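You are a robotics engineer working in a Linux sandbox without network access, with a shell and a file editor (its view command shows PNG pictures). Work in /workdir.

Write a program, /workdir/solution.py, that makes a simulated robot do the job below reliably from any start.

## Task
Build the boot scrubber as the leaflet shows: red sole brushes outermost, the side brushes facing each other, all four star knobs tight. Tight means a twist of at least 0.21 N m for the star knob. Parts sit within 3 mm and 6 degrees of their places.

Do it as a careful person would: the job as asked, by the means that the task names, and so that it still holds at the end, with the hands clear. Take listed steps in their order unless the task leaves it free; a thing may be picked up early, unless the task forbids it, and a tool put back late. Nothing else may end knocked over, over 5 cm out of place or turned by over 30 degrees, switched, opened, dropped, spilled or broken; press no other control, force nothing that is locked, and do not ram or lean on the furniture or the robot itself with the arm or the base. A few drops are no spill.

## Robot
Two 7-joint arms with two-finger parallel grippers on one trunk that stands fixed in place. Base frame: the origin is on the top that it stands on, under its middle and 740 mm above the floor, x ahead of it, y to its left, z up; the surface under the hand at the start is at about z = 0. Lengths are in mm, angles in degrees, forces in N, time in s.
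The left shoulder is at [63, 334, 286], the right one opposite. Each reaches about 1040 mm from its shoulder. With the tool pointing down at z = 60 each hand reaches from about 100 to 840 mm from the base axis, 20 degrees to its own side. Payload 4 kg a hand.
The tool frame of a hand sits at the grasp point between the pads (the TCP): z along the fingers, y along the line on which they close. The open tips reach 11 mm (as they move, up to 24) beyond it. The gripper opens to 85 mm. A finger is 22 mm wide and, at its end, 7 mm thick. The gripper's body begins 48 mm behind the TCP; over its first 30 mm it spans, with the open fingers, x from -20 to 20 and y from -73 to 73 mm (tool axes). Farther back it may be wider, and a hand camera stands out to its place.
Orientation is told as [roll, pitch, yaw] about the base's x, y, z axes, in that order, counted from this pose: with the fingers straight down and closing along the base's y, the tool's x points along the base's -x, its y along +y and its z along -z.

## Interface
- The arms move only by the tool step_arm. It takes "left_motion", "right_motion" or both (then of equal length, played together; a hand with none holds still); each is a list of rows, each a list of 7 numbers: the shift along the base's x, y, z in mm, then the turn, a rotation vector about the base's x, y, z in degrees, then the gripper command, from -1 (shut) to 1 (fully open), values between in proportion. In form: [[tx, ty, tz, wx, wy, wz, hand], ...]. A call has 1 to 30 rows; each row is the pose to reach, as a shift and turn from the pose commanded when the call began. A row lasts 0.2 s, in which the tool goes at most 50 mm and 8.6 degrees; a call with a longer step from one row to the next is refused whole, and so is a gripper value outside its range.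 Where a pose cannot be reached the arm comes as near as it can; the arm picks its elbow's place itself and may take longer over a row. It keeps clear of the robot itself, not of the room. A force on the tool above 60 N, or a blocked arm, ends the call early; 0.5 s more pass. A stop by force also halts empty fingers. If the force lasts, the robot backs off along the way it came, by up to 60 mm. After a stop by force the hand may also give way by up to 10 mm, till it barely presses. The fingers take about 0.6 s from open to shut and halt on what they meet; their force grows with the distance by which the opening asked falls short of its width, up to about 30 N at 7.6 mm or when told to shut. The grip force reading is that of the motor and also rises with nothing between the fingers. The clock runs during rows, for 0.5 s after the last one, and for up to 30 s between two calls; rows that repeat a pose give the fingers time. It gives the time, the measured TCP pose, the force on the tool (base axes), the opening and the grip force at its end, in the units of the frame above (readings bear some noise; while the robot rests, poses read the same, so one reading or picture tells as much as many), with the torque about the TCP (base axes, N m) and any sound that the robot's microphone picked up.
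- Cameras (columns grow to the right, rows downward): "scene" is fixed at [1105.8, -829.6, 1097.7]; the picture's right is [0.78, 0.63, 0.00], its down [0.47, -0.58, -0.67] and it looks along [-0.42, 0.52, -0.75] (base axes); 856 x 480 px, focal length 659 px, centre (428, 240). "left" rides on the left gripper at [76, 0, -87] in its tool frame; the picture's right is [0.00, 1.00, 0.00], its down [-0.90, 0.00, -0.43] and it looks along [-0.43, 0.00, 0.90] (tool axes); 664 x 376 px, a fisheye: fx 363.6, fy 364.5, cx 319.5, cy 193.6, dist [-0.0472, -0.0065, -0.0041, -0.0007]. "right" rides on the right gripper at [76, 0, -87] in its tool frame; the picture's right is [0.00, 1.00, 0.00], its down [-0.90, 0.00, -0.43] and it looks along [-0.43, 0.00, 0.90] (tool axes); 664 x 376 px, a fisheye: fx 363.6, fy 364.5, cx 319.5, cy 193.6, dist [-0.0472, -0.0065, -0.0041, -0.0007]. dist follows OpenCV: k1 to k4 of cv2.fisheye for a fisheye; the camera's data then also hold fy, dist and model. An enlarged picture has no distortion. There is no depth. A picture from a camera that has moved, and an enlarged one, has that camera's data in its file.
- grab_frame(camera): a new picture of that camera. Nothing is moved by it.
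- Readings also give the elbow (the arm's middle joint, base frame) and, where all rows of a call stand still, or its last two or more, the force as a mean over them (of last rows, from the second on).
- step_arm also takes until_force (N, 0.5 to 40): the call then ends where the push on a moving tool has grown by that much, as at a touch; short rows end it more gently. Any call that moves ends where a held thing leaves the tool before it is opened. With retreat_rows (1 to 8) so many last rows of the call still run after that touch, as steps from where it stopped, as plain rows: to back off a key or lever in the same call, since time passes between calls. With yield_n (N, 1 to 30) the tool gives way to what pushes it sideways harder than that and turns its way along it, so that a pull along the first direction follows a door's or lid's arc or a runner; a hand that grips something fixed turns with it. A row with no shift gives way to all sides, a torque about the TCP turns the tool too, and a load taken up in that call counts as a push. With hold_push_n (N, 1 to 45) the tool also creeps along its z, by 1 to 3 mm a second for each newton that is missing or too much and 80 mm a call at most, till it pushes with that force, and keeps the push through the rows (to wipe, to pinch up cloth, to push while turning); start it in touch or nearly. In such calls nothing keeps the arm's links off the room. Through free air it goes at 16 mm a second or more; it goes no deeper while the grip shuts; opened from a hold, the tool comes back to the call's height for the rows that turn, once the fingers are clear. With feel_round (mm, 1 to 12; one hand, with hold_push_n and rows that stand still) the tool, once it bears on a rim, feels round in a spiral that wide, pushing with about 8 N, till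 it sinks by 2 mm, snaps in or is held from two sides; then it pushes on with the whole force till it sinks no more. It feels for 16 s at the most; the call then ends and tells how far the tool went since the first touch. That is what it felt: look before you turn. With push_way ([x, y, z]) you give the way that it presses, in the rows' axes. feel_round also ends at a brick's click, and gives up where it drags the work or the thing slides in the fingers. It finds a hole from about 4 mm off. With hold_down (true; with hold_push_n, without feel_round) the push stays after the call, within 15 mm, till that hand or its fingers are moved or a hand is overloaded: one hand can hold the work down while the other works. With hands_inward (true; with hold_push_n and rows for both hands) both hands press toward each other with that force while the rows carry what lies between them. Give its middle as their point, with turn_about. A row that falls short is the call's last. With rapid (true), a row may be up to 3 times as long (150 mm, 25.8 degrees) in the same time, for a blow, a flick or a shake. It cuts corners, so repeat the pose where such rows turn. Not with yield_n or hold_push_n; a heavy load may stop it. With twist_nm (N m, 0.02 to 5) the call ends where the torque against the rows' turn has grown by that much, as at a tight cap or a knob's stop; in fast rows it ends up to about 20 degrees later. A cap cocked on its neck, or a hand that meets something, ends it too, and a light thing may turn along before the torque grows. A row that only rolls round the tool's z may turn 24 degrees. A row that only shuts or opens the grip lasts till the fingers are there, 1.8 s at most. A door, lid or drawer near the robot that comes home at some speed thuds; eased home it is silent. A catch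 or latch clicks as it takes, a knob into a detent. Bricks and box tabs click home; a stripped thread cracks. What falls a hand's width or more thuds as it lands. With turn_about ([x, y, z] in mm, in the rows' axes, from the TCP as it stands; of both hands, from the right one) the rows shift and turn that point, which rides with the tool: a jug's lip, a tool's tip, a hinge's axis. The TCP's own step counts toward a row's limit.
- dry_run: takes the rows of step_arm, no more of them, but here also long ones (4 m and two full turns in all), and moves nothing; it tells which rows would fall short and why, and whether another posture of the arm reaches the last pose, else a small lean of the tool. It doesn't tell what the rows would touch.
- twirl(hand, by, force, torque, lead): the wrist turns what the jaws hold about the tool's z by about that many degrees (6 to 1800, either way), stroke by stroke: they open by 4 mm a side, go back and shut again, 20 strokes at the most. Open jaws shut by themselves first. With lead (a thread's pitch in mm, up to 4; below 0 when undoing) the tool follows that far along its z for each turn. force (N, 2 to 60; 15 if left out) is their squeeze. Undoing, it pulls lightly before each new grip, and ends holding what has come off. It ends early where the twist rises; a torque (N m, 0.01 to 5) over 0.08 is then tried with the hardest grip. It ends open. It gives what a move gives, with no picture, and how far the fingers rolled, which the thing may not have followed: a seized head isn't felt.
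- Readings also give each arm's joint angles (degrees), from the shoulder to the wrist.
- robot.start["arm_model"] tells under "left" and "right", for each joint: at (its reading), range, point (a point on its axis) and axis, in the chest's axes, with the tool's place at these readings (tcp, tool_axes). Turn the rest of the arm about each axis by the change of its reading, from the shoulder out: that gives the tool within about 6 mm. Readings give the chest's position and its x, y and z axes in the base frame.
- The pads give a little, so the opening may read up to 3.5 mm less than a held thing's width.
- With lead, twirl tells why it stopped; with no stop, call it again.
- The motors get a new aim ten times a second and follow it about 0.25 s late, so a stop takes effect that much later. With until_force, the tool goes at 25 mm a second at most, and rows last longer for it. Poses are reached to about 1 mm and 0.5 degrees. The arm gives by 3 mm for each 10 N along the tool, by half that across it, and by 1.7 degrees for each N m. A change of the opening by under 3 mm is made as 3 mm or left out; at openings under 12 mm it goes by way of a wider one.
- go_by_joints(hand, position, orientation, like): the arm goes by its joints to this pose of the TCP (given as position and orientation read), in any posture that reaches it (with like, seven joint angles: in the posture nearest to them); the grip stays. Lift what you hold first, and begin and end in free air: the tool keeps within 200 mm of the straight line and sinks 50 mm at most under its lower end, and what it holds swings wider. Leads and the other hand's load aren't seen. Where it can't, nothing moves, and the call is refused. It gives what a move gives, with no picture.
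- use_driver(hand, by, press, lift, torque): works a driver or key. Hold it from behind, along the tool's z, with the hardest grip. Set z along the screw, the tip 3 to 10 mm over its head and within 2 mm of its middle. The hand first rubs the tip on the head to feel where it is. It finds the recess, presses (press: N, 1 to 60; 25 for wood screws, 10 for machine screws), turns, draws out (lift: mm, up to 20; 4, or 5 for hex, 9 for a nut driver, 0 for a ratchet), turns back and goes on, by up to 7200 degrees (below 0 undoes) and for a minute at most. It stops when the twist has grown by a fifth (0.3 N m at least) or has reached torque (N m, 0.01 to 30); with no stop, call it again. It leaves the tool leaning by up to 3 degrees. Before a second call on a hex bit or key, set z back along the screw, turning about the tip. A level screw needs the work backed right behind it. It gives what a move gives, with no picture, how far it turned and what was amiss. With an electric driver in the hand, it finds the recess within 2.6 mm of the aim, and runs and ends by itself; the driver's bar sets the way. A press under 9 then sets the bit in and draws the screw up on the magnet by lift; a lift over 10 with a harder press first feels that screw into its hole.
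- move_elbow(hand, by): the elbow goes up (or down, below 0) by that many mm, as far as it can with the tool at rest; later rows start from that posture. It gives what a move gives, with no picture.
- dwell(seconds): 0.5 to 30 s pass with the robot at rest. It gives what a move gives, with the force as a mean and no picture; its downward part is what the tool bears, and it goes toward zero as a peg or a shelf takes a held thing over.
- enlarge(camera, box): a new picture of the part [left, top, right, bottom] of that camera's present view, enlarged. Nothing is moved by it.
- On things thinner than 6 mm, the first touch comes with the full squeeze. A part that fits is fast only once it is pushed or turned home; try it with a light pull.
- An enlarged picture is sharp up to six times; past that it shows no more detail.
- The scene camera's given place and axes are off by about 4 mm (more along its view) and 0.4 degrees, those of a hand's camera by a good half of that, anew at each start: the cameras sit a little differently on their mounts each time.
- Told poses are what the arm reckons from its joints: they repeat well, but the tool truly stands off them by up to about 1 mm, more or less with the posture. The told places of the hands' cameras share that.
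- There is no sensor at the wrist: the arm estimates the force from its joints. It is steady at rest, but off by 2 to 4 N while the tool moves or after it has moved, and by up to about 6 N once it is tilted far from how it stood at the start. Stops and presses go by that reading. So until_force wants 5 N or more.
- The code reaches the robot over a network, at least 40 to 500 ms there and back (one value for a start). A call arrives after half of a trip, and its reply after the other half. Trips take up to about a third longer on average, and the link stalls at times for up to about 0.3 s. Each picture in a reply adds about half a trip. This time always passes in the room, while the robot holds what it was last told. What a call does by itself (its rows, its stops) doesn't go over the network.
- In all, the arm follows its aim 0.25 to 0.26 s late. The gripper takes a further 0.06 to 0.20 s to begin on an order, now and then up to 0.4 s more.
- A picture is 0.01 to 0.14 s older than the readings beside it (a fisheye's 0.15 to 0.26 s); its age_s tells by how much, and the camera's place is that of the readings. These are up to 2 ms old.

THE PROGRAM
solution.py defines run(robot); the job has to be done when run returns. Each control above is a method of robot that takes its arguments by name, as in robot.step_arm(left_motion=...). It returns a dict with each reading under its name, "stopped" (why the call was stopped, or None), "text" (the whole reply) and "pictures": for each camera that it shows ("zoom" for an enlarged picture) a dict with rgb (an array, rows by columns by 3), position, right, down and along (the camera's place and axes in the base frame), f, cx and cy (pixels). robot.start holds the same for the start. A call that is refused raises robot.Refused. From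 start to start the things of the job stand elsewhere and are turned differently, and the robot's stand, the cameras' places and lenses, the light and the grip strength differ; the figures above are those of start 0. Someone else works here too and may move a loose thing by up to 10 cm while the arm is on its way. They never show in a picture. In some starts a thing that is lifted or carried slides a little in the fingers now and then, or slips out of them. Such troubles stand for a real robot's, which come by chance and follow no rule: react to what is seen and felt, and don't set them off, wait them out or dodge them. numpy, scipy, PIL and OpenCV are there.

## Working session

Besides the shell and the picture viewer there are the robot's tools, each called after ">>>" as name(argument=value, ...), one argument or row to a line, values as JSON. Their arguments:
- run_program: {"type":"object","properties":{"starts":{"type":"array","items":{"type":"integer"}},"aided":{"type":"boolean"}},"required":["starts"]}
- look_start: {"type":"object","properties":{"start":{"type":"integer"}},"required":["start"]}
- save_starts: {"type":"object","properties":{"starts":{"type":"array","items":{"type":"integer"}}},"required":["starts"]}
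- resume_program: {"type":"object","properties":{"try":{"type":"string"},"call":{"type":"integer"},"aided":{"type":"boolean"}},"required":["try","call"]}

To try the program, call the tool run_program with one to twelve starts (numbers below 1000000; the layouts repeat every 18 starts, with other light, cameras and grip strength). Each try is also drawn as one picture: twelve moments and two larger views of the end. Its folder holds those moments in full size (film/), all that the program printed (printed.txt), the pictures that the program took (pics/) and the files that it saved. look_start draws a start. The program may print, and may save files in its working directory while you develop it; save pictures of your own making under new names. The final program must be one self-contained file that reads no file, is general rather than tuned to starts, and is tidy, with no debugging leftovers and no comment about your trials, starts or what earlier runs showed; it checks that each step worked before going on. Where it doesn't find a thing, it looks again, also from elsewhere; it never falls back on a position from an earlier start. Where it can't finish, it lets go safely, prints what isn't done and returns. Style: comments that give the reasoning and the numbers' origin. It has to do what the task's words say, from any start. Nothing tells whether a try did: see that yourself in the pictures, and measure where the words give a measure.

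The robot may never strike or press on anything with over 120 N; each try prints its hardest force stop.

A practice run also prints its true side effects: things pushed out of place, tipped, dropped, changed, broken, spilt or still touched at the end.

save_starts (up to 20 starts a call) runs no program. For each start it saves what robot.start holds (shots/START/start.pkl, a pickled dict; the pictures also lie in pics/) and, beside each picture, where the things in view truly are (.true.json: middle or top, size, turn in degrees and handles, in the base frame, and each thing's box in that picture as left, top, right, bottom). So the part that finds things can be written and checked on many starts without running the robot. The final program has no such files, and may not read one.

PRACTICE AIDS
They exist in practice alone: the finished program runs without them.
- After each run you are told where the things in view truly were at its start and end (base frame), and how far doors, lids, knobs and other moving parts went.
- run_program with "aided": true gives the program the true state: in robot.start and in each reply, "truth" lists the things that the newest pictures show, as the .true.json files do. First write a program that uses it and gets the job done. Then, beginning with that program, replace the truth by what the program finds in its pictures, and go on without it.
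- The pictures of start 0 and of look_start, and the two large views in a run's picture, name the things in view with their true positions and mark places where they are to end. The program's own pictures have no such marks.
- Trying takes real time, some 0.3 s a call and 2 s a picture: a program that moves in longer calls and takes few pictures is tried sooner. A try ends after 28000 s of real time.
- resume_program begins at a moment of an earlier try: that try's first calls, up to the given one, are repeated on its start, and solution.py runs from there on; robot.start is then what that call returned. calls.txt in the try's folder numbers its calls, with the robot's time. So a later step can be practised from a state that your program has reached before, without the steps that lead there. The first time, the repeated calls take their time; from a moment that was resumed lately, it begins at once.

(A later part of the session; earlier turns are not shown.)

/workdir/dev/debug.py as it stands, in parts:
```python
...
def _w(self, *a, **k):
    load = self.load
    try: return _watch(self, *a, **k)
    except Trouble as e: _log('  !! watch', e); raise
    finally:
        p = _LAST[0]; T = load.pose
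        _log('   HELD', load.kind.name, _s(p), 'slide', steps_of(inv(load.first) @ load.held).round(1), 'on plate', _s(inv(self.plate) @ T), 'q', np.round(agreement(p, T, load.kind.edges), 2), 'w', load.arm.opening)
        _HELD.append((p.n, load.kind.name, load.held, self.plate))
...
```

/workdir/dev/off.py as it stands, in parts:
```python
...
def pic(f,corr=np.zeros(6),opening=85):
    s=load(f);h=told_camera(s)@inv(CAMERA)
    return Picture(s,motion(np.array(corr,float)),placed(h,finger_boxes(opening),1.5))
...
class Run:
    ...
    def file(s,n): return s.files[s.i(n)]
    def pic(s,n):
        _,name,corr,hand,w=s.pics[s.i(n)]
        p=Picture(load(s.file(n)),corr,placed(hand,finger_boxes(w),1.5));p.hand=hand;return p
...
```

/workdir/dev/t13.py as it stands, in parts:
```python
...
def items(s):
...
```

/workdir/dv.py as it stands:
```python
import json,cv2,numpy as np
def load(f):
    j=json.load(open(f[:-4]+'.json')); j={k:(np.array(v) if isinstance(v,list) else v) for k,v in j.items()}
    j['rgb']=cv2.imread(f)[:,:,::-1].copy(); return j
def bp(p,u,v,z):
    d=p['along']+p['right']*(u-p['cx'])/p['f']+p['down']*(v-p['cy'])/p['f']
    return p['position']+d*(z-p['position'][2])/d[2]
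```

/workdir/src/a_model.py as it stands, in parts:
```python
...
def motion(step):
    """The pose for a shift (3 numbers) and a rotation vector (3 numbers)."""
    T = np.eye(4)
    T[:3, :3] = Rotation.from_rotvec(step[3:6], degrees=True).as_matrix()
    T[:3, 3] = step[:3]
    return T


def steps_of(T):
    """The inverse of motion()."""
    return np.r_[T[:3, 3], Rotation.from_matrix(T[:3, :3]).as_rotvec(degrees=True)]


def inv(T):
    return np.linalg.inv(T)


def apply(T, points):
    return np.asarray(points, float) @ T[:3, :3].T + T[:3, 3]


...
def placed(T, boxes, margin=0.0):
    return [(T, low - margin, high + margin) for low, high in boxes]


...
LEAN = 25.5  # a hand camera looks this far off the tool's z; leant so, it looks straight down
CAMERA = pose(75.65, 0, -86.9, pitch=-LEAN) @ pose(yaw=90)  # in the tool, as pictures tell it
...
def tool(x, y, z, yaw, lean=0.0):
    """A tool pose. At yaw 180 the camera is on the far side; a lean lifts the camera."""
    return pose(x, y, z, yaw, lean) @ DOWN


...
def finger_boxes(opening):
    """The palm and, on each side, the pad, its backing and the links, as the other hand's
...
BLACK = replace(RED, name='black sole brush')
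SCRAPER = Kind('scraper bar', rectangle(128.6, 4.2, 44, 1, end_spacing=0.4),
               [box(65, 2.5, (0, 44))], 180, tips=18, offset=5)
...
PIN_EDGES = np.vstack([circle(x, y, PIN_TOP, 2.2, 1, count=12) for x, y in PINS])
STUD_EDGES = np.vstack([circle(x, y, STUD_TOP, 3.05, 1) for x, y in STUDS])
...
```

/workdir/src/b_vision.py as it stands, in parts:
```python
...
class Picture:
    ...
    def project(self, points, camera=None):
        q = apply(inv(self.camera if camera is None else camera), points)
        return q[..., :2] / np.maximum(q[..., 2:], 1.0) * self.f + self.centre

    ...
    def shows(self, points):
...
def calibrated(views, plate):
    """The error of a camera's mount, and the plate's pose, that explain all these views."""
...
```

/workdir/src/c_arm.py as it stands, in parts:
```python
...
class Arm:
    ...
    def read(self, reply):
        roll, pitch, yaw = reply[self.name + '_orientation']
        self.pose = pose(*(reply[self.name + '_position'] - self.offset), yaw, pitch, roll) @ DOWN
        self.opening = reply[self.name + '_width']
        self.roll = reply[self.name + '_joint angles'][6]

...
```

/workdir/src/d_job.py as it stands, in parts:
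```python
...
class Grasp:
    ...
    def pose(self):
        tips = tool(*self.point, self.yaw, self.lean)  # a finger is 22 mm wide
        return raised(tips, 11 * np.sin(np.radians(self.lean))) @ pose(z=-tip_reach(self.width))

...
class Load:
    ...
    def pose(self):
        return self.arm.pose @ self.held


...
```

```bash
cd /workdir && for r in runs/01[56]_*; do echo $r; for s in 4 5; do awk -v s="#$s]" '/>> install/{f=index($0,s)} f' $r/log.txt | grep -E "inspect|HELD|sits|take" | sed -e 's/  */ /g; s/\[ /[/g' | awk '/inspect/&&!a{a=1;print} /HELD/{n++; if(n<5)print} /sits.*True/{print}' | sed -e 's/scraper bar//g; s/on plate//; s/ w [0-9.]*$//' | cut -c1-130; done; done 2>&1 | head -150
```

```text
runs/015_start10
 inspect [ <377.2 -295.4 6.1 r-0.0 p-0.0 y86.8>] -> <376.8 -296.0 5.0 r-0.0 p0.0 y86.7> pic117 
 HELD  pic125 slide [-0.7 -0.1 -0. 0. 0. 0.1]  <0.3 2.5 144.4 r-0.1 p0.1 y90.1> q [1. 0.42]
 HELD  pic127 slide [-0.6 0.1 -0. -0. 0. -0.2]  <122.8 -0.3 48.2 r0.1 p0.2 y89.5> q [0.91 0.42]
 HELD  pic130 slide [-0.6 0.1 -0. -0. 0. -0.3]  <123.4 -0.0 22.9 r0.0 p0.2 y89.9> q [0.94 0.42]
 HELD  pic132 slide [-0.7 -0.1 -0. -0. 0. -0. ]  <123.4 -0.1 11.2 r0.2 p-0.2 y90.1> q [1. 0.42]
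 sits [#4] -> True pic165 [[1.75 0.06 0.16 -0. 0. 0.09] 1.00]
 inspect [ <337.1 -293.7 4.9 r-0.0 p0.0 y86.7>] -> <336.8 -293.8 5.0 r-0.0 p0.0 y86.7> pic167 
 HELD  pic175 slide [-0.1 -0.1 -0. 0. 0. 0.1]  <2.1 4.1 145.3 r-0.1 p-0.0 y90.0> q [1. 0.45]
 HELD  pic177 slide [-0.1 0.1 -0. -0. 0. -0.2]  <-123.0 -0.4 47.9 r-0.1 p-0.0 y89.7> q [0.88 0.45]
 HELD  pic180 slide [-0. 0.1 -0. -0. 0. -0.2]  <-122.6 0.1 22.9 r-0.1 p-0.0 y89.8> q [0.82 0.45]
 HELD  pic182 slide [-0.1 -0.1 -0. -0. 0. -0.1]  <-122.2 0.1 9.2 r-0.1 p-0.0 y90.3> q [1. 0.45]
 sits [#5] -> True pic186 [[0.56 0.04 -0.04 -0. 0. 0.22] 1.00]
runs/015_start17
 inspect [ <480.9 -292.3 5.9 r0.0 p0.0 y90.4>] -> <480.6 -291.8 5.0 r0.0 p0.0 y90.4> pic117 
 HELD  pic125 slide [-0.1 -0.3 -0. 0. 0. 0.3]  <-0.0 4.4 143.7 r-0.1 p0.0 y90.1> q [1. 0.45]
 HELD  pic127 slide [-0.1 -0.2 -0. 0. 0. 0.2]  <123.0 -0.2 47.6 r-0.1 p0.0 y90.0> q [0.97 0.45]
 HELD  pic130 slide [-0.1 -0.2 -0. 0. 0. 0.2]  <123.0 0.4 23.0 r-0.0 p0.0 y90.0> q [1. 0.45]
 HELD  pic132 slide [-0.1 -0.3 -0. 0. 0. 0.3]  <123.3 -0.0 9.2 r-0.1 p0.0 y90.0> q [1. 0.45]
 sits [#4] -> True pic136 [[0.37 -0.08 0.3 0. 0. -0.07] 1.00]
 inspect [ <440.7 -292.1 4.4 r0.0 p0.0 y90.4>] -> <440.5 -292.2 5.0 r0.0 p0.0 y90.4> pic138 
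 HELD  pic146 slide [-0.1 -0.3 -0. 0. 0. 0.5]  <-0.7 3.8 144.6 r0.3 p0.1 y90.5> q [1. 0.45]
 HELD  pic148 slide [-0. -0.3 -0. 0. 0. 0.4]  <-123.7 0.2 48.3 r0.3 p0.1 y89.9> q [0.91 0.45]
 HELD  pic151 slide [-0. -0.4 -0. 0. 0. 0.5]  <-122.9 0.3 23.3 r0.3 p0.1 y90.0> q [1. 0.45]
 HELD  pic153 slide [-0. -0.4 -0. 0. 0. 0.6]  <-122.7 -0.1 9.4 r0.0 p-0.2 y90.1> q [1. 0.45]
 sits [#5] -> True pic157 [[0.18 -0.06 -0.06 0. 0. 0.03] 0.96]
runs/016_start18
 inspect [ <377.5 -334.2 5.4 r0.0 p0.0 y90.6>] -> <377.0 -334.4 5.0 r0.0 p0.0 y90.4> pic117 
 HELD  pic125 slide [-0.1 -0.2 -0. 0. 0. 0.3]  <-0.6 4.1 144.7 r-0.0 p-0.0 y90.2> q [1. 0.45]
 HELD  pic127 slide [-0. -0.1 -0. 0. 0. 0.2]  <122.6 -0.3 48.1 r-0.0 p-0.0 y90.1> q [0.97 0.45]
 HELD  pic130 slide [-0. -0.1 -0. 0. 0. 0.1]  <123.3 -0.2 23.7 r0.0 p-0.0 y90.0> q [0.94 0.45]
 HELD  pic132 slide [-0. -0.1 -0. 0. 0. 0.2]  <123.3 -0.0 9.3 r-0.0 p-0.0 y90.0> q [0.94 0.45]
 sits [#4] -> True pic136 [[0.46 -0.43 0.13 0. 0. -0.06] 1.00]
 inspect [ <416.9 -334.1 4.3 r-0.0 p0.0 y90.4>] -> <416.7 -334.2 5.0 r0.0 p0.0 y90.4> pic138 
 HELD  pic146 slide [-0.1 -0.1 -0. 0. 0. 0.1]  <0.3 5.0 145.3 r-0.2 p-0.1 y90.0> q [1. 0.45]
 HELD  pic148 slide [0. -0.2 -0. 0. 0. 0.2]  <-123.1 -0.3 48.3 r-0.2 p-0.1 y90.0> q [1. 0.45]
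 HELD  pic151 slide [0. -0.2 -0. 0. 0. 0.1]  <-123.0 0.2 23.1 r-0.2 p-0.2 y90.0> q [1. 0.45]
 HELD  pic153 slide [0. -0.1 -0. -0. 0. 0.1]  <-123.1 -0.2 9.4 r-0.2 p-0.1 y89.9> q [1. 0.45]
 sits [#5] -> True pic157 [[0.07 0.1 -0.14 0. 0. -0.08] 0.97]
runs/016_start20
 inspect [ <490.2 -304.1 6.3 r0.0 p0.0 y86.0>] -> <490.1 -303.1 5.0 r0.0 p0.0 y86.0> pic134 
runs/016_start21
 inspect [ <435.0 -257.6 7.0 r0.0 p0.0 y88.6>] -> <434.5 -258.3 5.0 r0.0 p0.0 y88.5> pic132 
 HELD  pic140 slide [-0.1 -0.1 -0. 0. 0. 0.1]  <-0.1 3.9 144.1 r0.3 p0.0 y90.3> q [0.97 0.45]
 HELD  pic142 slide [-0. -0. -0. -0. 0. -0.]  <122.6 -0.1 47.7 r0.2 p-0.1 y89.9> q [1. 0.45]
 HELD  pic145 slide [-0. 0. -0. -0. 0. -0.]  <123.4 -0.1 23.0 r0.0 p-0.0 y90.1> q [1. 0.45]
 HELD  pic147 slide [-0. -0. -0. -0. 0. -0.]  <123.6 0.1 8.7 r0.0 p-0.0 y90.0> q [1. 0.45]
 sits [#4] -> True pic152 [[0.47 -0.8 0.62 0. 0. 0.54] 1.00]
 inspect [ <394.7 -257.3 5.6 r0.0 p0.0 y88.5>] -> <394.5 -257.6 5.0 r0.0 p0.0 y88.4> pic155 
 HELD  pic163 slide [-0.1 -0.1 -0. 0. 0. 0.1]  <-0.1 4.2 144.6 r0.0 p-0.2 y90.2> q [0.97 0.45]
 HELD  pic165 slide [0. -0.1 -0. 0. 0. -0. ]  <-122.5 0.0 47.4 r0.1 p-0.2 y90.1> q [0.97 0.45]
 HELD  pic168 slide [0. -0.1 -0. 0. 0. -0.1]  <-122.6 0.5 22.8 r0.1 p-0.2 y90.0> q [0.97 0.45]
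 HELD  pic170 slide [-0. -0. -0. -0. 0. -0.1]  <-123.1 0.0 9.1 r0.1 p-0.2 y90.0> q [0.94 0.45]
 sits [#5] -> True pic175 [[0.79 -0.59 -0.1 0. 0. 0.48] 0.96]
runs/016_start23
 inspect [ <390.7 -234.0 5.8 r-0.0 p-0.0 y88.5>] -> <390.3 -234.4 5.0 r-0.0 p0.0 y88.4> pic132 
 HELD  pic140 slide [-0. -0.1 -0. 0. 0. 0.2]  <0.7 3.7 145.0 r-0.1 p0.1 y90.2> q [1. 0.45]
 HELD  pic142 slide [-0. -0.2 -0. 0. 0. 0.3]  <123.2 0.4 47.5 r-0.0 p-0.4 y90.0> q [1. 0.45]
 HELD  pic145 slide [-0. -0.1 -0. 0. 0. 0.1]  <122.7 0.5 22.4 r-0.0 p-0.4 y89.8> q [0.97 0.45]
 HELD  pic147 slide [-0. -0.2 -0. 0. 0. 0.2]  <123.2 0.2 9.1 r0.3 p0.0 y89.9> q [1. 0.45]
 sits [#4] -> True pic152 [[1.4 -0.37 -0.06 0. 0. -0.49] 1.00]
 inspect [ <350.5 -233.3 4.9 r-0.0 p0.0 y88.5>] -> <350.3 -233.5 5.0 r0.0 p0.0 y88.4> pic155 
 HELD  pic163 slide [-0. -0.1 -0. 0. 0. 0.1]  <-0.7 5.0 145.1 r0.0 p-0.5 y90.1> q [0.85 0.45]
 HELD  pic165 slide [0. -0. -0. 0. 0. -0.]  <-122.9 0.5 47.5 r-0.0 p-0.2 y90.1> q [0.76 0.45]
 HELD  pic168 slide [0. -0.1 -0. 0. 0. -0.1]  <-123.6 0.2 23.5 r0.1 p-0.2 y89.9> q [0.79 0.45]
 HELD  pic170 slide [0. -0. -0. 0. 0. -0.2]  <-123.4 0.2 9.0 r0.2 p-0.1 y89.6> q [0.76 0.45]
 sits [#5] -> True pic175 [[0.88 -0.22 0.2 0. 0. -0.36] 0.95]
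runs/016_start25
 inspect [ <393.6 -293.9 6.8 r0.0 p0.0 y90.0>] -> <392.5 -295.6 5.0 r0.0 p0.0 y89.9> pic125 
 HELD  pic133 slide [-0.1 -0.2 -0. 0. 0. 0. ]  <-0.4 3.9 144.0 r0.1 p-0.2 y90.1> q [1. 0.45]
 HELD  pic135 slide [-0.1 -0.1 -0. 0. 0. -0.1]  <122.8 -0.3 48.2 r-0.1 p0.1 y89.7> q [1. 0.45]
 HELD  pic138 slide [-0.7 -0.1 -0. 0. 0. -0. ]  <123.5 -0.3 24.6 r0.2 p0.1 y90.2> q [1. 0.42]
 HELD  pic140 slide [-1.4 -0.1 -0. 0. 0. 0.1]  <123.4 -1.3 19.5 r-0.0 p-0.1 y90.3> q [0.94 0.42]
 sits [#4] -> True pic348 [[2.86 -0.45 -0.12 0. 0. 0.01] 1.00]
 inspect [ <353.5 -295.9 5.1 r0.0 p0.0 y89.8>] -> <353.1 -296.7 5.0 r-0.0 p0.0 y89.8> pic350 
 HELD  pic358 slide [-0.1 -0.1 -0. 0. 0. -0. ]  <-0.1 3.8 143.6 r-0.1 p0.2 y90.0> q [1. 0.45]
 HELD  pic360 slide [-0. -0.1 -0. 0. 0. -0.1]  <-122.9 -0.4 47.9 r0.1 p0.1 y89.9> q [1. 0.45]
 HELD  pic363 slide [-0.2 -0. -0. 0. 0. -0.3]  <-122.1 0.2 25.3 r-0.0 p-0.6 y89.7> q [0.94 0.45]
 HELD  pic365 slide [-0.9 0.2 -0. -0. 0. -0.6]  <-122.5 -0.8 20.8 r0.0 p-0.4 y89.4> q [0.94 0.42]
 sits [#5] -> True pic705 [[-1.01 1.08 0.28 -0. -0. 1.05] 1.00]
runs/016_start27
 inspect [ <380.6 -296.6 5.9 r0.0 p0.0 y92.2>] -> <380.2 -296.5 5.0 r-0.0 p0.0 y92.2> pic123 
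 HELD  pic131 slide [-0.1 -0.2 -0. 0. 0. 0.2]  <0.7 5.0 144.4 r-0.1 p-0.2 y90.4> q [1. 0.45]
 HELD  pic133 slide [-0.1 -0.1 -0. 0. 0. 0.1]  <122.6 -0.3 48.1 r-0.0 p-0.1 y89.8> q [0.97 0.45]
 HELD  pic136 slide [-0.1 -0.2 -0. 0. 0. 0.3]  <122.9 -0.1 22.7 r-0.0 p-0.1 y89.9> q [1. 0.45]
 HELD  pic138 slide [-0. -0.2 -0. 0. 0. 0.2]  <123.3 0.1 9.1 r-0.0 p-0.1 y89.9> q [1. 0.45]
 sits [#4] -> True pic142 [[0.44 -0.23 0.42 0. 0. -0.14] 1.00]
 inspect [ <340.4 -298.0 4.8 r0.0 p0.0 y92.2>] -> <339.9 -298.1 5.0 r-0.0 p0.0 y92.2> pic144 
 HELD  pic152 slide [-0.1 -0.3 -0. 0. 0. 0.3]  <-0.0 4.2 144.9 r0.2 p0.1 y90.6> q [1. 0.45]
 HELD  pic154 slide [-0. -0.3 -0. 0. 0. 0.4]  <-123.5 -0.7 47.9 r0.2 p0.2 y90.1> q [1. 0.45]
 HELD  pic157 slide [-0.1 -0.3 -0. 0. 0. 0.3]  <-123.2 0.2 23.1 r0.2 p0.2 y90.0> q [1. 0.45]
 HELD  pic159 slide [-0. -0.3 -0. 0. 0. 0.3]  <-122.6 0.1 9.5 r-0.2 p-0.1 y90.0> q [1. 0.45]
 sits [#5] -> True pic163 [[0.48 -0.72 0. 0. 0. -0.01] 0.97]
runs/016_start31
 inspect [ <405.1 -325.4 7.4 r0.0 p0.0 y91.6>] -> <402.6 -324.3 5.0 r0.0 p-0.0 y91.6> pic216 
 HELD  pic224 slide [-0.2 -0.1 -0. 0. 0. 0.1]  <0.3 4.0 144.7 r0.0 p0.0 y90.3> q [0.94 0.45]
 HELD  pic226 slide [-0.1 -0. -0. 0. 0. 0. ]  <122.8 -0.5 47.4 r-0.2 p0.0 y90.2> q [0.97 0.45]
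 HELD  pic229 slide [-0.1 -0. -0. 0. 0. -0. ]  <123.3 -0.7 23.0 r-0.3 p0.0 y90.1> q [1. 0.45]
 HELD  pic231 slide [-0.1 0. -0. 0. 0. -0.1]  <123.3 0.1 9.2 r-0.2 p0.0 y90.1> q [1. 0.45]
 sits [#4] -> True pic235 [[1.09 -0.3 -0.1 0. 0. 0.07] 0.96]
 inspect [ <442.3 -323.3 5.6 r-0.0 p0.0 y91.5>] -> <442.7 -322.6 5.0 r-0.0 p0.0 y91.5> pic237 
 HELD  pic245 slide [-0.1 -0.1 -0. 0. 0. 0.2]  <0.0 4.7 145.2 r-0.3 p-0.0 y90.0> q [0.97 0.45]
 HELD  pic247 slide [-0. -0.1 -0. 0. 0. 0.2]  <-123.2 -0.2 48.1 r0.1 p-0.1 y89.9> q [1. 0.45]
 HELD  pic250 slide [-0. -0.2 -0. 0. 0. 0.2]  <-123.0 0.6 23.3 r0.1 p-0.1 y90.0> q [0.97 0.45]
 HELD  pic252 slide [-0. -0.1 -0. 0. 0. 0.1]  <-122.9 -0.2 8.5 r0.1 p-0.1 y89.9> q [0.97 0.45]
 sits [#5] -> True pic256 [[0.5 0.06 0.45 -0. 0. 0.01] 1.00]
runs/016_start35
 inspect [ <441.5 -291.3 5.2 r-0.0 p-0.0 y90.2>] -> <441.4 -291.6 5.0 r-0.0 p0.0 y90.2> pic140 
 HELD  pic148 slide [-1.9 0.2 -0. -0. 0. -0.3]  <-0.3 3.1 144.8 r-0.2 p-0.3 y89.8> q [0.84 0.42]
 HELD  pic150 slide [-1.8 0.1 -0. -0. 0. -0.1]  <123.1 0.1 47.6 r-0.0 p-0.1 y90.1> q [0.84 0.42]
 HELD  pic153 slide [-1.9 0.1 -0. -0. 0. -0.3]  <123.3 -1.9 27.0 r0.0 p-0.4 y89.7> q [1. 0.42]
 HELD  pic157 slide [-1.9 0.1 -0. -0. 0. -0.2]  <122.9 1.2 27.1 r0.1 p-0.4 y89.9> q [0.91 0.42]
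 sits [#4] -> True pic212 [[0.31 -0.13 -0.21 0. 0. -0.05] 1.00]
 inspect [ <441.8 -291.0 4.9 r0.0 p0.0 y90.4>] -> <441.6 -290.9 5.0 r0.0 p0.0 y90.4> pic214 
 HELD  pic222 slide [-0.1 -0.2 -0. 0. 0. 0.2]  <-0.4 4.5 145.1 r-0.1 p-0.2 y90.4> q [1. 0.45]
 HELD  pic224 slide [-0. -0.1 -0. 0. 0. 0.1]  <-123.1 0.1 47.9 r0.1 p-0.0 y89.7> q [0.91 0.45]
 HELD  pic227 slide [-0. -0.2 -0. 0. 0. 0.1]  <-122.8 -0.0 23.1 r-0.0 p-0.0 y90.2> q [0.94 0.45]
 HELD  pic229 slide [-0.1 -0.2 -0. 0. 0. 0. ]  <-122.9 0.3 9.4 r0.1 p-0.0 y90.2> q [1. 0.45]
 sits [#5] -> True pic234 [[1.36 0.58 -0.51 -0. 0. 0.36] 1.00]
```

```bash
cd /workdir && cat > /tmp/t.py <<'E'
exec(open('/workdir/dev/off.py').read())
r=Run('016_start25')
ims=[]
for n in (135,138,140,365,558):
    im=cv2.imread(r.file(n))[150:450,290:390]
    ims.append(cv2.resize(im,None,fx=2.4,fy=2.4,interpolation=cv2.INTER_CUBIC))
a=np.hstack(ims)
im=cv2.imread(r.file(348)); im=cv2.resize(im,(720,720))
cv2.imwrite('pics/a.png',np.hstack([a,im]))
E
python3 /tmp/t.py; grep -E "measure_plate|calibrate" runs/016_start25/log.txt | sed -e 's/  */ /g' | cut -c1-170 | head -24; tail -5 runs/016_start25/printed.txt
```

```text
>> calibrate [right] call 7
 calibrate [right] -> None pic17 corr [-1.14 0.52 -3.04 0.13 -0.17 0.55] 
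>> calibrate [left] call 17
 calibrate [left] -> None pic28 corr [-0.58 -1.47 -1.02 -0.13 0.12 -0.17] 
 measure_plate [pic41] -> True pic41 plate <515.0 -10.3 -0.3 r0.0 p0.0 y-6.7> 
 measure_plate [pic62] -> True pic62 plate <514.9 -9.8 -0.1 r0.0 p0.0 y-6.7> 
 measure_plate [pic83] -> True pic83 plate <515.1 -10.4 -0.0 r0.0 p0.0 y-6.7> 
 measure_plate [pic104] -> True pic104 plate <514.9 -9.8 -0.1 r0.0 p0.0 y-6.7> 
 measure_plate [pic133] -> True pic133 plate <514.8 -10.4 0.0 r0.0 p0.0 y-6.7> 
 measure_plate [pic187] -> True pic187 plate <515.6 -9.4 0.0 r0.0 p0.0 y-6.7> 
 measure_plate [pic201] -> True pic201 plate <515.4 -10.4 0.1 r0.0 p0.0 y-6.7> 
 measure_plate [pic251] -> True pic251 plate <515.9 -9.5 0.1 r0.0 p0.0 y-6.7> 
 measure_plate [pic265] -> True pic265 plate <515.7 -10.2 0.1 r0.0 p0.0 y-6.7> 
 measure_plate [pic319] -> True pic319 plate <516.1 -9.4 0.4 r0.0 p0.0 y-6.7> 
 measure_plate [pic333] -> True pic333 plate <516.0 -10.4 0.2 r0.0 p0.0 y-6.7> 
 measure_plate [pic358] -> True pic358 plate <515.7 -9.9 0.4 r0.0 p0.0 y-6.7> 
 measure_plate [pic412] -> True pic412 plate <515.9 -9.5 0.0 r0.0 p0.0 y-6.7> 
 measure_plate [pic430] -> True pic430 plate <515.9 -10.2 0.4 r0.0 p0.0 y-6.7> 
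 measure_plate [pic475] -> True pic475 plate <516.4 -9.5 0.3 r0.0 p0.0 y-6.7> 
 measure_plate [pic491] -> True pic491 plate <515.3 -10.5 -0.3 r0.0 p0.0 y-6.7> 
 measure_plate [pic537] -> True pic537 plate <516.0 -9.6 0.1 r0.0 p0.0 y-6.7> 
 measure_plate [pic553] -> True pic553 plate <515.5 -10.1 0.6 r0.0 p0.0 y-6.7> 
 measure_plate [pic593] -> True pic593 plate <515.9 -9.3 0.3 r0.0 p0.0 y-6.7> 
 measure_plate [pic619] -> True pic619 plate <516.0 -9.3 0.1 r0.0 p0.0 y-6.7> 
17: the right hand ended 12 mm short (None)
Stopped: the star knob couldn't be fitted.
Stopped: the right hand ended 220 mm short (stopped in row 5 (right hand): the held thing left the tool; the commanded pose is now the measured one).
Not done: star knob
done 17 calls 1270 clock 2595.1 real 4223 cpu 194
```

View /workdir/pics/a.png

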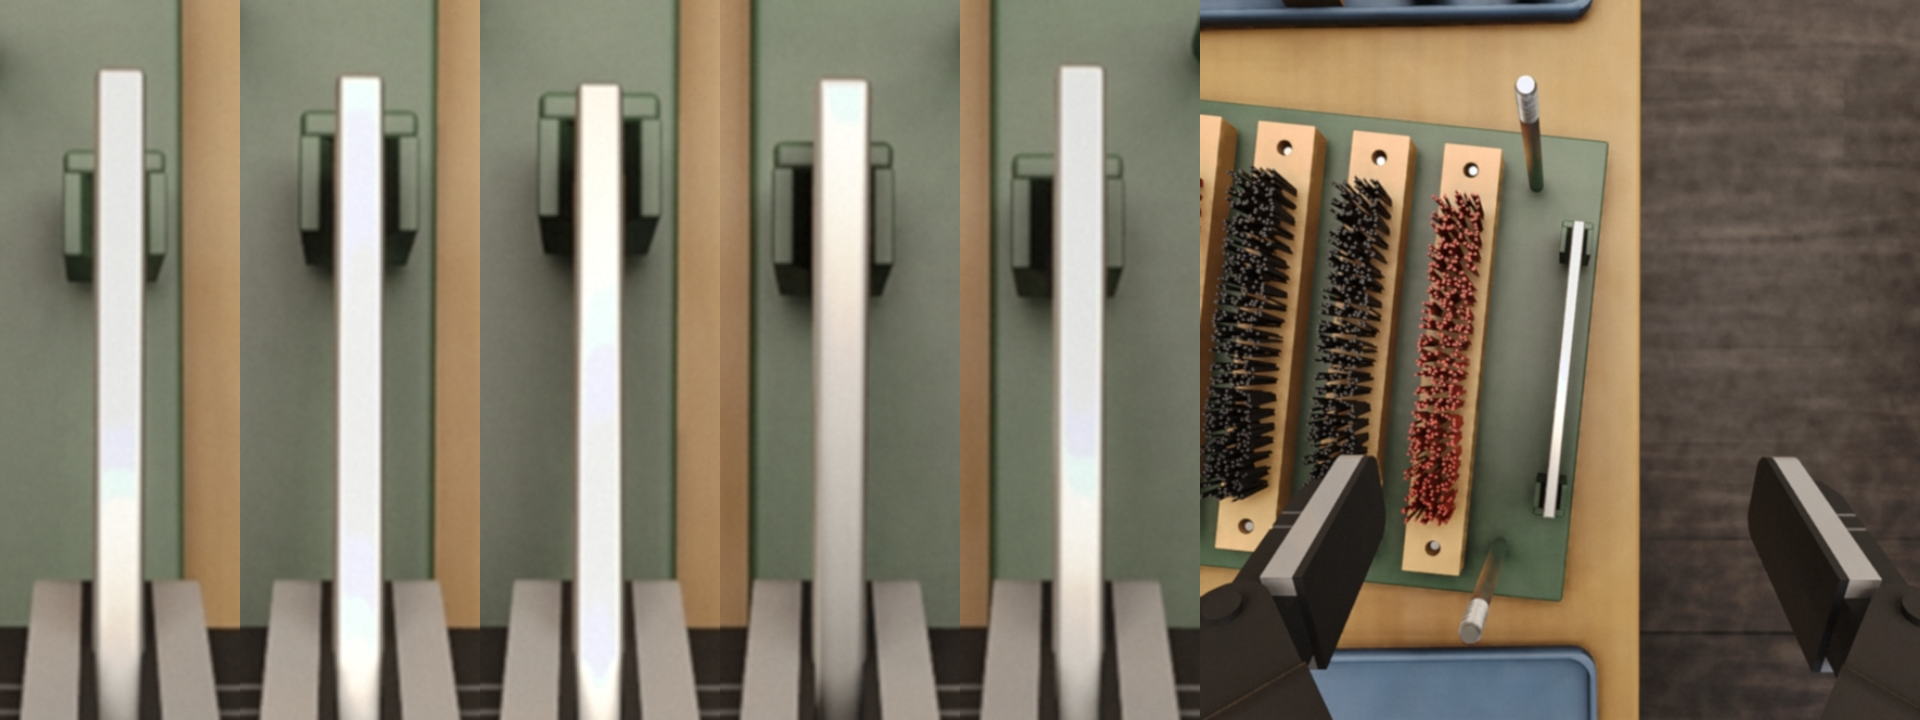

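```bash
cd /workdir && cat > /tmp/t.py <<'E'
import json,glob,re
for d in sorted(glob.glob('runs/01[2-6]_*')):
    n=int(d.split('start')[1])%18
    t=json.load(open(f'shots/{n}/pics/000_scene.true.json'))
    t=t['things'] if isinstance(t,dict) and 'things' in t else t
    p=[x for x in (t if isinstance(t,list) else t.values()) if 'plate' in str(x)[:80]]
    log=open(d+'/log.txt').read()
    m=re.findall(r'measure_plate.*plate <(.*)>',log)
    c=re.findall(r'calibrate \[(\w)\w+\] -> None pic\d+\s+corr (.*)',log)
    print(d[5:],{k:v for k,v in p[0].items() if k in('middle','turn','turn_deg','yaw')} if p else t, m[0].replace('r0.0 p0.0','') if m else '', re.sub(' +',' ',str(c)))
E
python3 /tmp/t.py 2>&1 | cut -c1-230; head -c 700 shots/7/pics/000_scene.true.json
```

```text
012_start0 {'yaw': 91.0} 536.6 -67.1 0.0  y0.6 [('r', '[ 2.67 -1.25 0.77 0.07 -0.3 -0.06] '), ('l', '[ 0.44 -0.22 -0.73 -0.18 0.36 0.28] ')]
012_start2 {'yaw': 92.0} 615.0 -12.9 -0.0 r-0.0 p-0.0 y2.2 [('r', '[ 1. 1.01 -3.38 0.07 0.04 -0.12] '), ('l', '[-2.76 -1.14 -1.79 -0.14 -0.16 -0.13] ')]
012_start3 {'yaw': 91.0} 569.8 40.0 -0.0  y0.4 [('r', '[2.38 1.91 2.37 0.13 0.01 0.06] '), ('l', '[-1.61 0.98 0.77 0.13 -0.13 -0.15] ')]
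012_start4 {'yaw': 95.0} 491.8 -11.2 -0.0 r-0.0 p-0.0 y4.9 [('r', '[-2.33 -1.32 -4.17 0.16 -0.1 0.02] '), ('l', '[ 0.78 -3.05 0.64 -0.04 -0.07 0.02] ')]
012_start5 {'yaw': 90.0} 458.2 44.3 0.0  y0.1 [('r', '[-0.19 -0.81 -3.34 0.24 0.09 -0.45] '), ('l', '[-0.76 1.29 -0.25 0.13 -0.01 -0.06] ')]
012_start6 {'yaw': 86.0} 465.0 -5.6 -0.0  y-4.9 [('r', '[-0.04 0.9 -1.59 0.2 -0.09 0.27] '), ('l', '[-3.01 0.57 6.75 0.05 0.08 0.15] ')]
012_start7 {'yaw': 84.0} 516.6 -9.7 -0.0 r0.0 p-0.0 y-5.9 [('r', '[-0.45 -0.03 1.03 -0.11 -0.08 0.31] '), ('l', '[ 1.33 -2.83 4.42 0.25 -0.09 -0.15] ')]
012_start8 {'yaw': -92.0} 512.8 -14.0 0.0  y-1.7 [('r', '[ 0.44 0.24 -0.42 0.26 -0.04 0. ] '), ('l', '[-1.3 0.75 -1.74 0.27 -0.02 -0.51] ')]
013_start0 {'yaw': 91.0}  [('r', '[ 3.26 -1.11 0.64 0.09 -0.43 0.26] '), ('l', '[-0.41 -0.04 -0.73 -0.17 0.56 -0.14] ')]
013_start1 {'yaw': 92.0}  [('r', '[ 0.65 -1.25 0.04 0.16 0.12 0.1 ] '), ('l', '[ 0.44 -1.6 4.1 -0.01 0.09 0.33] ')]
013_start2 {'yaw': 92.0}  [('r', '[ 1.68 0.83 -3.36 0.08 -0.1 0.23] '), ('l', '[-2.39 -1.19 -1.78 -0.15 -0.26 0.11] ')]
013_start3 {'yaw': 91.0}  [('r', '[ 2.58 1.82 2.41 0.12 -0.02 0.07] '), ('l', '[-1.35 0.93 0.86 0.1 -0.17 -0.03] ')]
013_start4 {'yaw': 95.0}  [('r', '[-2.47 -1.14 -4.16 0.19 -0.07 -0.11] '), ('l', '[ 1.02 -3.14 0.61 -0.06 -0.1 0.37] ')]
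013_start5 {'yaw': 90.0}  [('r', '[-0.92 -0.77 -3.33 0.26 0.2 -0.72] '), ('l', '[-0.48 1.03 -0.37 0.11 -0.11 0.24] ')]
014_start10 {'yaw': 91.0}  [('r', '[ 1.92 2.62 -4.6 0.29 -0.17 -0.07] '), ('l', '[ 1.04 0.84 -1.01 -0.14 0.01 0.24] ')]
014_start11 {'yaw': 92.0}  [('r', '[ 1.28 0.43 -0.13 0.21 -0.16 -0.08] '), ('l', '[-0.2 2.39 4.36 0.2 -0.19 -0.11] ')]
014_start12 {'yaw': 90.0}  [('r', '[ 0.51 1.33 -4.51 -0.02 -0.22 -0.14] '), ('l', '[ 0.3 0.99 4.63 0.18 0.2 -0.12] ')]
014_start13 {'yaw': 89.0}  [('r', '[ 2.35 -0.16 2.1 0.21 -0.14 -0.45] '), ('l', '[-0.25 -0.82 0.7 -0.01 0.02 -0.22] ')]
014_start14 {'yaw': 89.0}  [('r', '[ 1. -0.73 -1.93 0.19 -0.3 0.33] '), ('l', '[-1.67 -2.1 -3.74 0.11 -0.04 0.19] ')]
014_start15 {'yaw': 88.0}  [('r', '[ 2.06 1.97 -1.71 0.11 -0.28 0.54] '), ('l', '[-1.07 -0.87 -0.32 -0.24 -0. 0.08] ')]
014_start16 {'yaw': 85.0}  [('r', '[ 2.72 0.84 2.33 -0.06 0.12 0.3 ] '), ('l', '[ 0.25 2.88 -1.77 -0.14 0.07 0.1 ] ')]
014_start17 {'yaw': 86.0}  [('r', '[ 0.78 -1.06 0.75 -0.26 -0.2 0. ] '), ('l', '[ 0.67 -1.79 -1.25 -0.04 -0.22 0.07] ')]
014_start3 {'yaw': 91.0}  [('r', '[ 2.62 1.74 2.43 0.11 -0.04 0.14] '), ('l', '[-1.77 0.97 0.81 0.1 -0.1 -0.17] ')]
014_start5 {'yaw': 90.0}  [('r', '[-0.8 -0.51 -3.17 0.28 0.18 -0.61] '), ('l', '[-0.71 0.9 -0.4 0.08 -0.05 0.09] ')]
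014_start7 {'yaw': 84.0}  [('r', '[-0.69 -0.04 1.02 -0.12 -0.04 0.28] '), ('l', '[ 1.22 -2.83 4.43 0.23 -0.09 -0.18] ')]
014_start9 {'yaw': 88.0}  [('r', '[ 1.11 1.28 -4.38 0.22 0.07 0.12] '), ('l', '[-0.88 0.06 0.93 0.25 -0.18 0.21] ')]
015_start10 {'yaw': 91.0} 511.3 -23.9 -0.2  y0.3 [('r', '[ 2.28 2.65 -4.4 0.3 -0.26 0.13] '), ('l', '[ 0.74 0.85 -0.92 -0.15 0.09 0.04] ')]
015_start17 {'yaw': 86.0} 575.3 -8.6 -0.2 r0.0 p-0.0 y-3.7 [('r', '[ 0.48 -1.1 0.87 -0.26 -0.18 -0.05] '), ('l', '[ 0.04 -1.32 -1.24 0.02 -0.09 -0.24] ')]
016_start18 {'yaw': 91.0} 538.1 -66.3 -0.1 r0.0 p-0.0 y0.7 [('r', '[ 2.8 1.22 1.94 0.03 -0.16 0.08] '), ('l', '[-1.32 0.07 -0.71 0.16 0.02 0.02] ')]
016_start20 {'yaw': 92.0} 614.9 -13.5 -0.9 r-0.0 p0.0 y1.9 [('r', '[ 1.23 0.15 -4.2 0.21 -0.11 -0.11] '), ('l', '[ 0.82 1.37 1.29 0.09 -0.35 0.23] ')]
016_start21 {'yaw': 91.0} 568.9 39.1 0.2  y0.3 [('r', '[ 2.18 1.58 -2.22 0.17 0.08 0.1 ] '), ('l', '[-0.69 0.82 -0.41 0.08 0.32 -0.26] ')]
016_start23 {'yaw': 90.0} 457.1 44.5 0.0 r0.0 p-0.0 y0.0 [('r', '[-2.7 -0.98 -0.23 0.25 0.1 -0.13] '), ('l', '[-0.92 -1.89 8.68 0.06 0.12 0.37] ')]
016_start25 {'yaw': 84.0} 515.0 -10.3 -0.3  y-6.7 [('r', '[-1.14 0.52 -3.04 0.13 -0.17 0.55] '), ('l', '[-0.58 -1.47 -1.02 -0.13 0.12 -0.17] ')]
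016_start27 {'yaw': 88.0} 465.0 -17.5 -0.0 r0.0 p-0.0 y-2.0 [('r', '[-1.94 -1.67 0.65 -0.17 -0.05 0.1 ] '), ('l', '[ 2.22 1.02 -0.73 -0.04 -0.06 -0.06] ')]
016_start31 {'yaw': 89.0} 568.3 -52.9 0.3  y-0.6 [('r', '[-1.87 1.19 -3.07 0.08 0.05 0.35] '), ('l', '[-1.03 -0.01 -3.57 -0.45 -0.15 0.11] ')]
016_start35 {'yaw': 86.0} 576.1 -8.7 -0.3  y-4.1 [('r', '[-0.14 -0.05 -3.7 0.07 0.17 0.02] '), ('l', '[-1.28 -2.79 2.02 -0.02 -0.02 0.09] ')]
{"time_s": 0.0, "things": [{"name": "scrubber plate", "centre": [516.0, -10.0, 53.0], "size": [240.0, 270.0, 105.0], "yaw": 84.0, "tilt": 0, "foot_top_z": [0.0, 105.0], "box": [372, 170, 536, 310]}, {"name": "red sole brush", "centre": [564.0, -290.0, 24.0], "size": [210.0, 28.0, 38.0], "yaw": 91.0, "tilt": 0, "foot_top_z": [5.0, 43.0], "box": [337, 296, 422, 375]}, {"name": "black sole brush", "centre": [622.0, -290.0, 24.0], "size": [210.0, 28.0, 38.0], "yaw": 91.0, "tilt": 0, "foot_top_z": [5.0, 43.0], "box": [360, 310, 445, 392]}, {"name": "black sole brush", "centre": [448.0, -292.0, 24.0], "size": [210.0, 28.0, 38.0], "yaw": 91.0, "tilt": 0, "foot_top_z": [5.0, 43.0], "box": [294, 269,
```

```bash
cd /workdir && cat > dev/t20.py <<'E'
exec(open('/workdir/dev/off.py').read())
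rng=np.random.default_rng(0)
r=Run('016_start25');p0=r.pic(r.pics[3][0])
print(p0.f,p0.image.shape)
marks=np.vstack([STUD_EDGES,PIN_EDGES])
def view(plate,corr,yaw,lean,shift,dist):
    like=tool(0,0,0,yaw,lean);cam=like@CAMERA
    T=pose(*(apply(plate,[*shift,50])-apply(cam,[0,0,dist])))@like
    p=copy(p0);p.told=T@CAMERA;p.blocks=placed(T,finger_boxes(85),1.5)
    p.camera=T@motion(rng.normal(size=6)*[.3,.3,.3,.04,.04,.04])@CAMERA@corr
    P=apply(plate,marks[:,:3]);s=p.shows(P);e=marks[s];at=p.project(P[s])
    n=p.project(P[s]+e[:,3:6]@plate[:3,:3].T)-at;n/=np.linalg.norm(n,axis=1)[:,None]
    return p,(e,at+rng.normal(size=at.shape)*.15,n,np.ones(len(e)))
own=270
sets={'old':[(own,LEAN,(0,0),280),(own,5,(0,0),280),(180,LEAN,(0,0),280),(180,0,(0,0),280),(90,0,(0,0),280)],
'x':[(own,LEAN,(110,0),280),(own,LEAN,(-110,0),280),(own,5,(0,0),280),(180,LEAN,(0,0),280),(180,0,(0,0),280),(90,0,(0,0),280)],
'xy':[(own,LEAN,(110,0),280),(own,LEAN,(-110,0),280),(own,5,(0,0),280),(180,LEAN,(0,-100),280),(180,LEAN,(0,100),280),(180,0,(0,0),280),(90,0,(0,0),280)],
'diag':[(own,LEAN,(x,y),280) for x in(100,-100) for y in (0,-90)]+[(own,5,(0,0),280),(180,LEAN,(0,-100),280),(180,LEAN,(0,100),280),(180,0,(0,0),280),(90,0,(0,0),280)],
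}
for k,s in sets.items():
    E=[]
    for t in range(60):
        plate=pose(520,0,0,3);corr=motion(rng.normal(size=6)*[1.5,1.5,3,.2,.2,.2])
        v=[view(plate,corr,*a) for a in s]
        c,P,m=calibrated(v,plate@pose(1,1,0,.3))
        E.append(np.r_[steps_of(inv(corr)@c),steps_of(inv(plate)@P)[[0,1,5]],m])
    print(k,[len(x[1][0]) for x in v],np.sqrt(np.mean(np.square(E),0)))
E
python3 dev/t20.py
```

```text
496.1 (664, 664, 3)
old [136, 156, 150, 176, 156] [0.6  0.23 0.15 0.04 0.12 0.32 0.17 0.19 0.35 0.3 ]
x [112, 124, 156, 156, 161, 156] [0.26 0.24 0.17 0.04 0.05 0.12 0.15 0.16 0.13 0.32]
xy [112, 124, 156, 136, 136, 157, 156] [0.25 0.21 0.17 0.04 0.04 0.1  0.13 0.16 0.1  0.33]
diag [112, 116, 112, 116, 156, 136, 136, 164, 156] [0.27 0.27 0.16 0.05 0.04 0.07 0.16 0.16 0.07 0.34]
```

```bash
cd /workdir && cat dev/t15.py; cat > /tmp/t.py <<'E'
exec(open('/workdir/dev/off.py').read())
ims=[]
for run,ns in (('016_start21',(181,189,195)),('016_start31',(133,143,347))):
    r=Run(run)
    ims.append(np.hstack([cv2.resize(cv2.imread(r.file(n)),(600,600)) for n in ns]))
cv2.imwrite('pics/a.png',np.vstack(ims))
E
python3 /tmp/t.py
```

```text
exec(open('/workdir/dev/off.py').read())
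import re
KS=(RED,BLACK,SCRAPER,CLAMP,SLEEVE,SIDE,KNOB)
for run in sys.argv[1:]:
    R=Run(run)
    L=open(R.d+'/log.txt').read().split('\n')
    ns=[p[0] for p in R.pics]
    for l in L:
        m=re.match(r'\s+take \[\w+ (.*?) <(\S+) (\S+) (\S+) .*?-> True pic(\d+)',l)
        if m:
            k=[k for k in KS if k.name==m[1]][0]
            n=ns[ns.index(int(m[5]))-2]
            t=time.time();F=detect(R.pic(n),k,k.rest)
            P=pose(float(m[2]),float(m[3]))
            F.sort(key=lambda T:apart(T,P))
            print(run,n,k.name[:9],m[2],m[3],m[4],'|',[show(T)+'s%.1f'%slant(T) for T in F[:1]],len(F),'%.1fs'%(time.time()-t))
```

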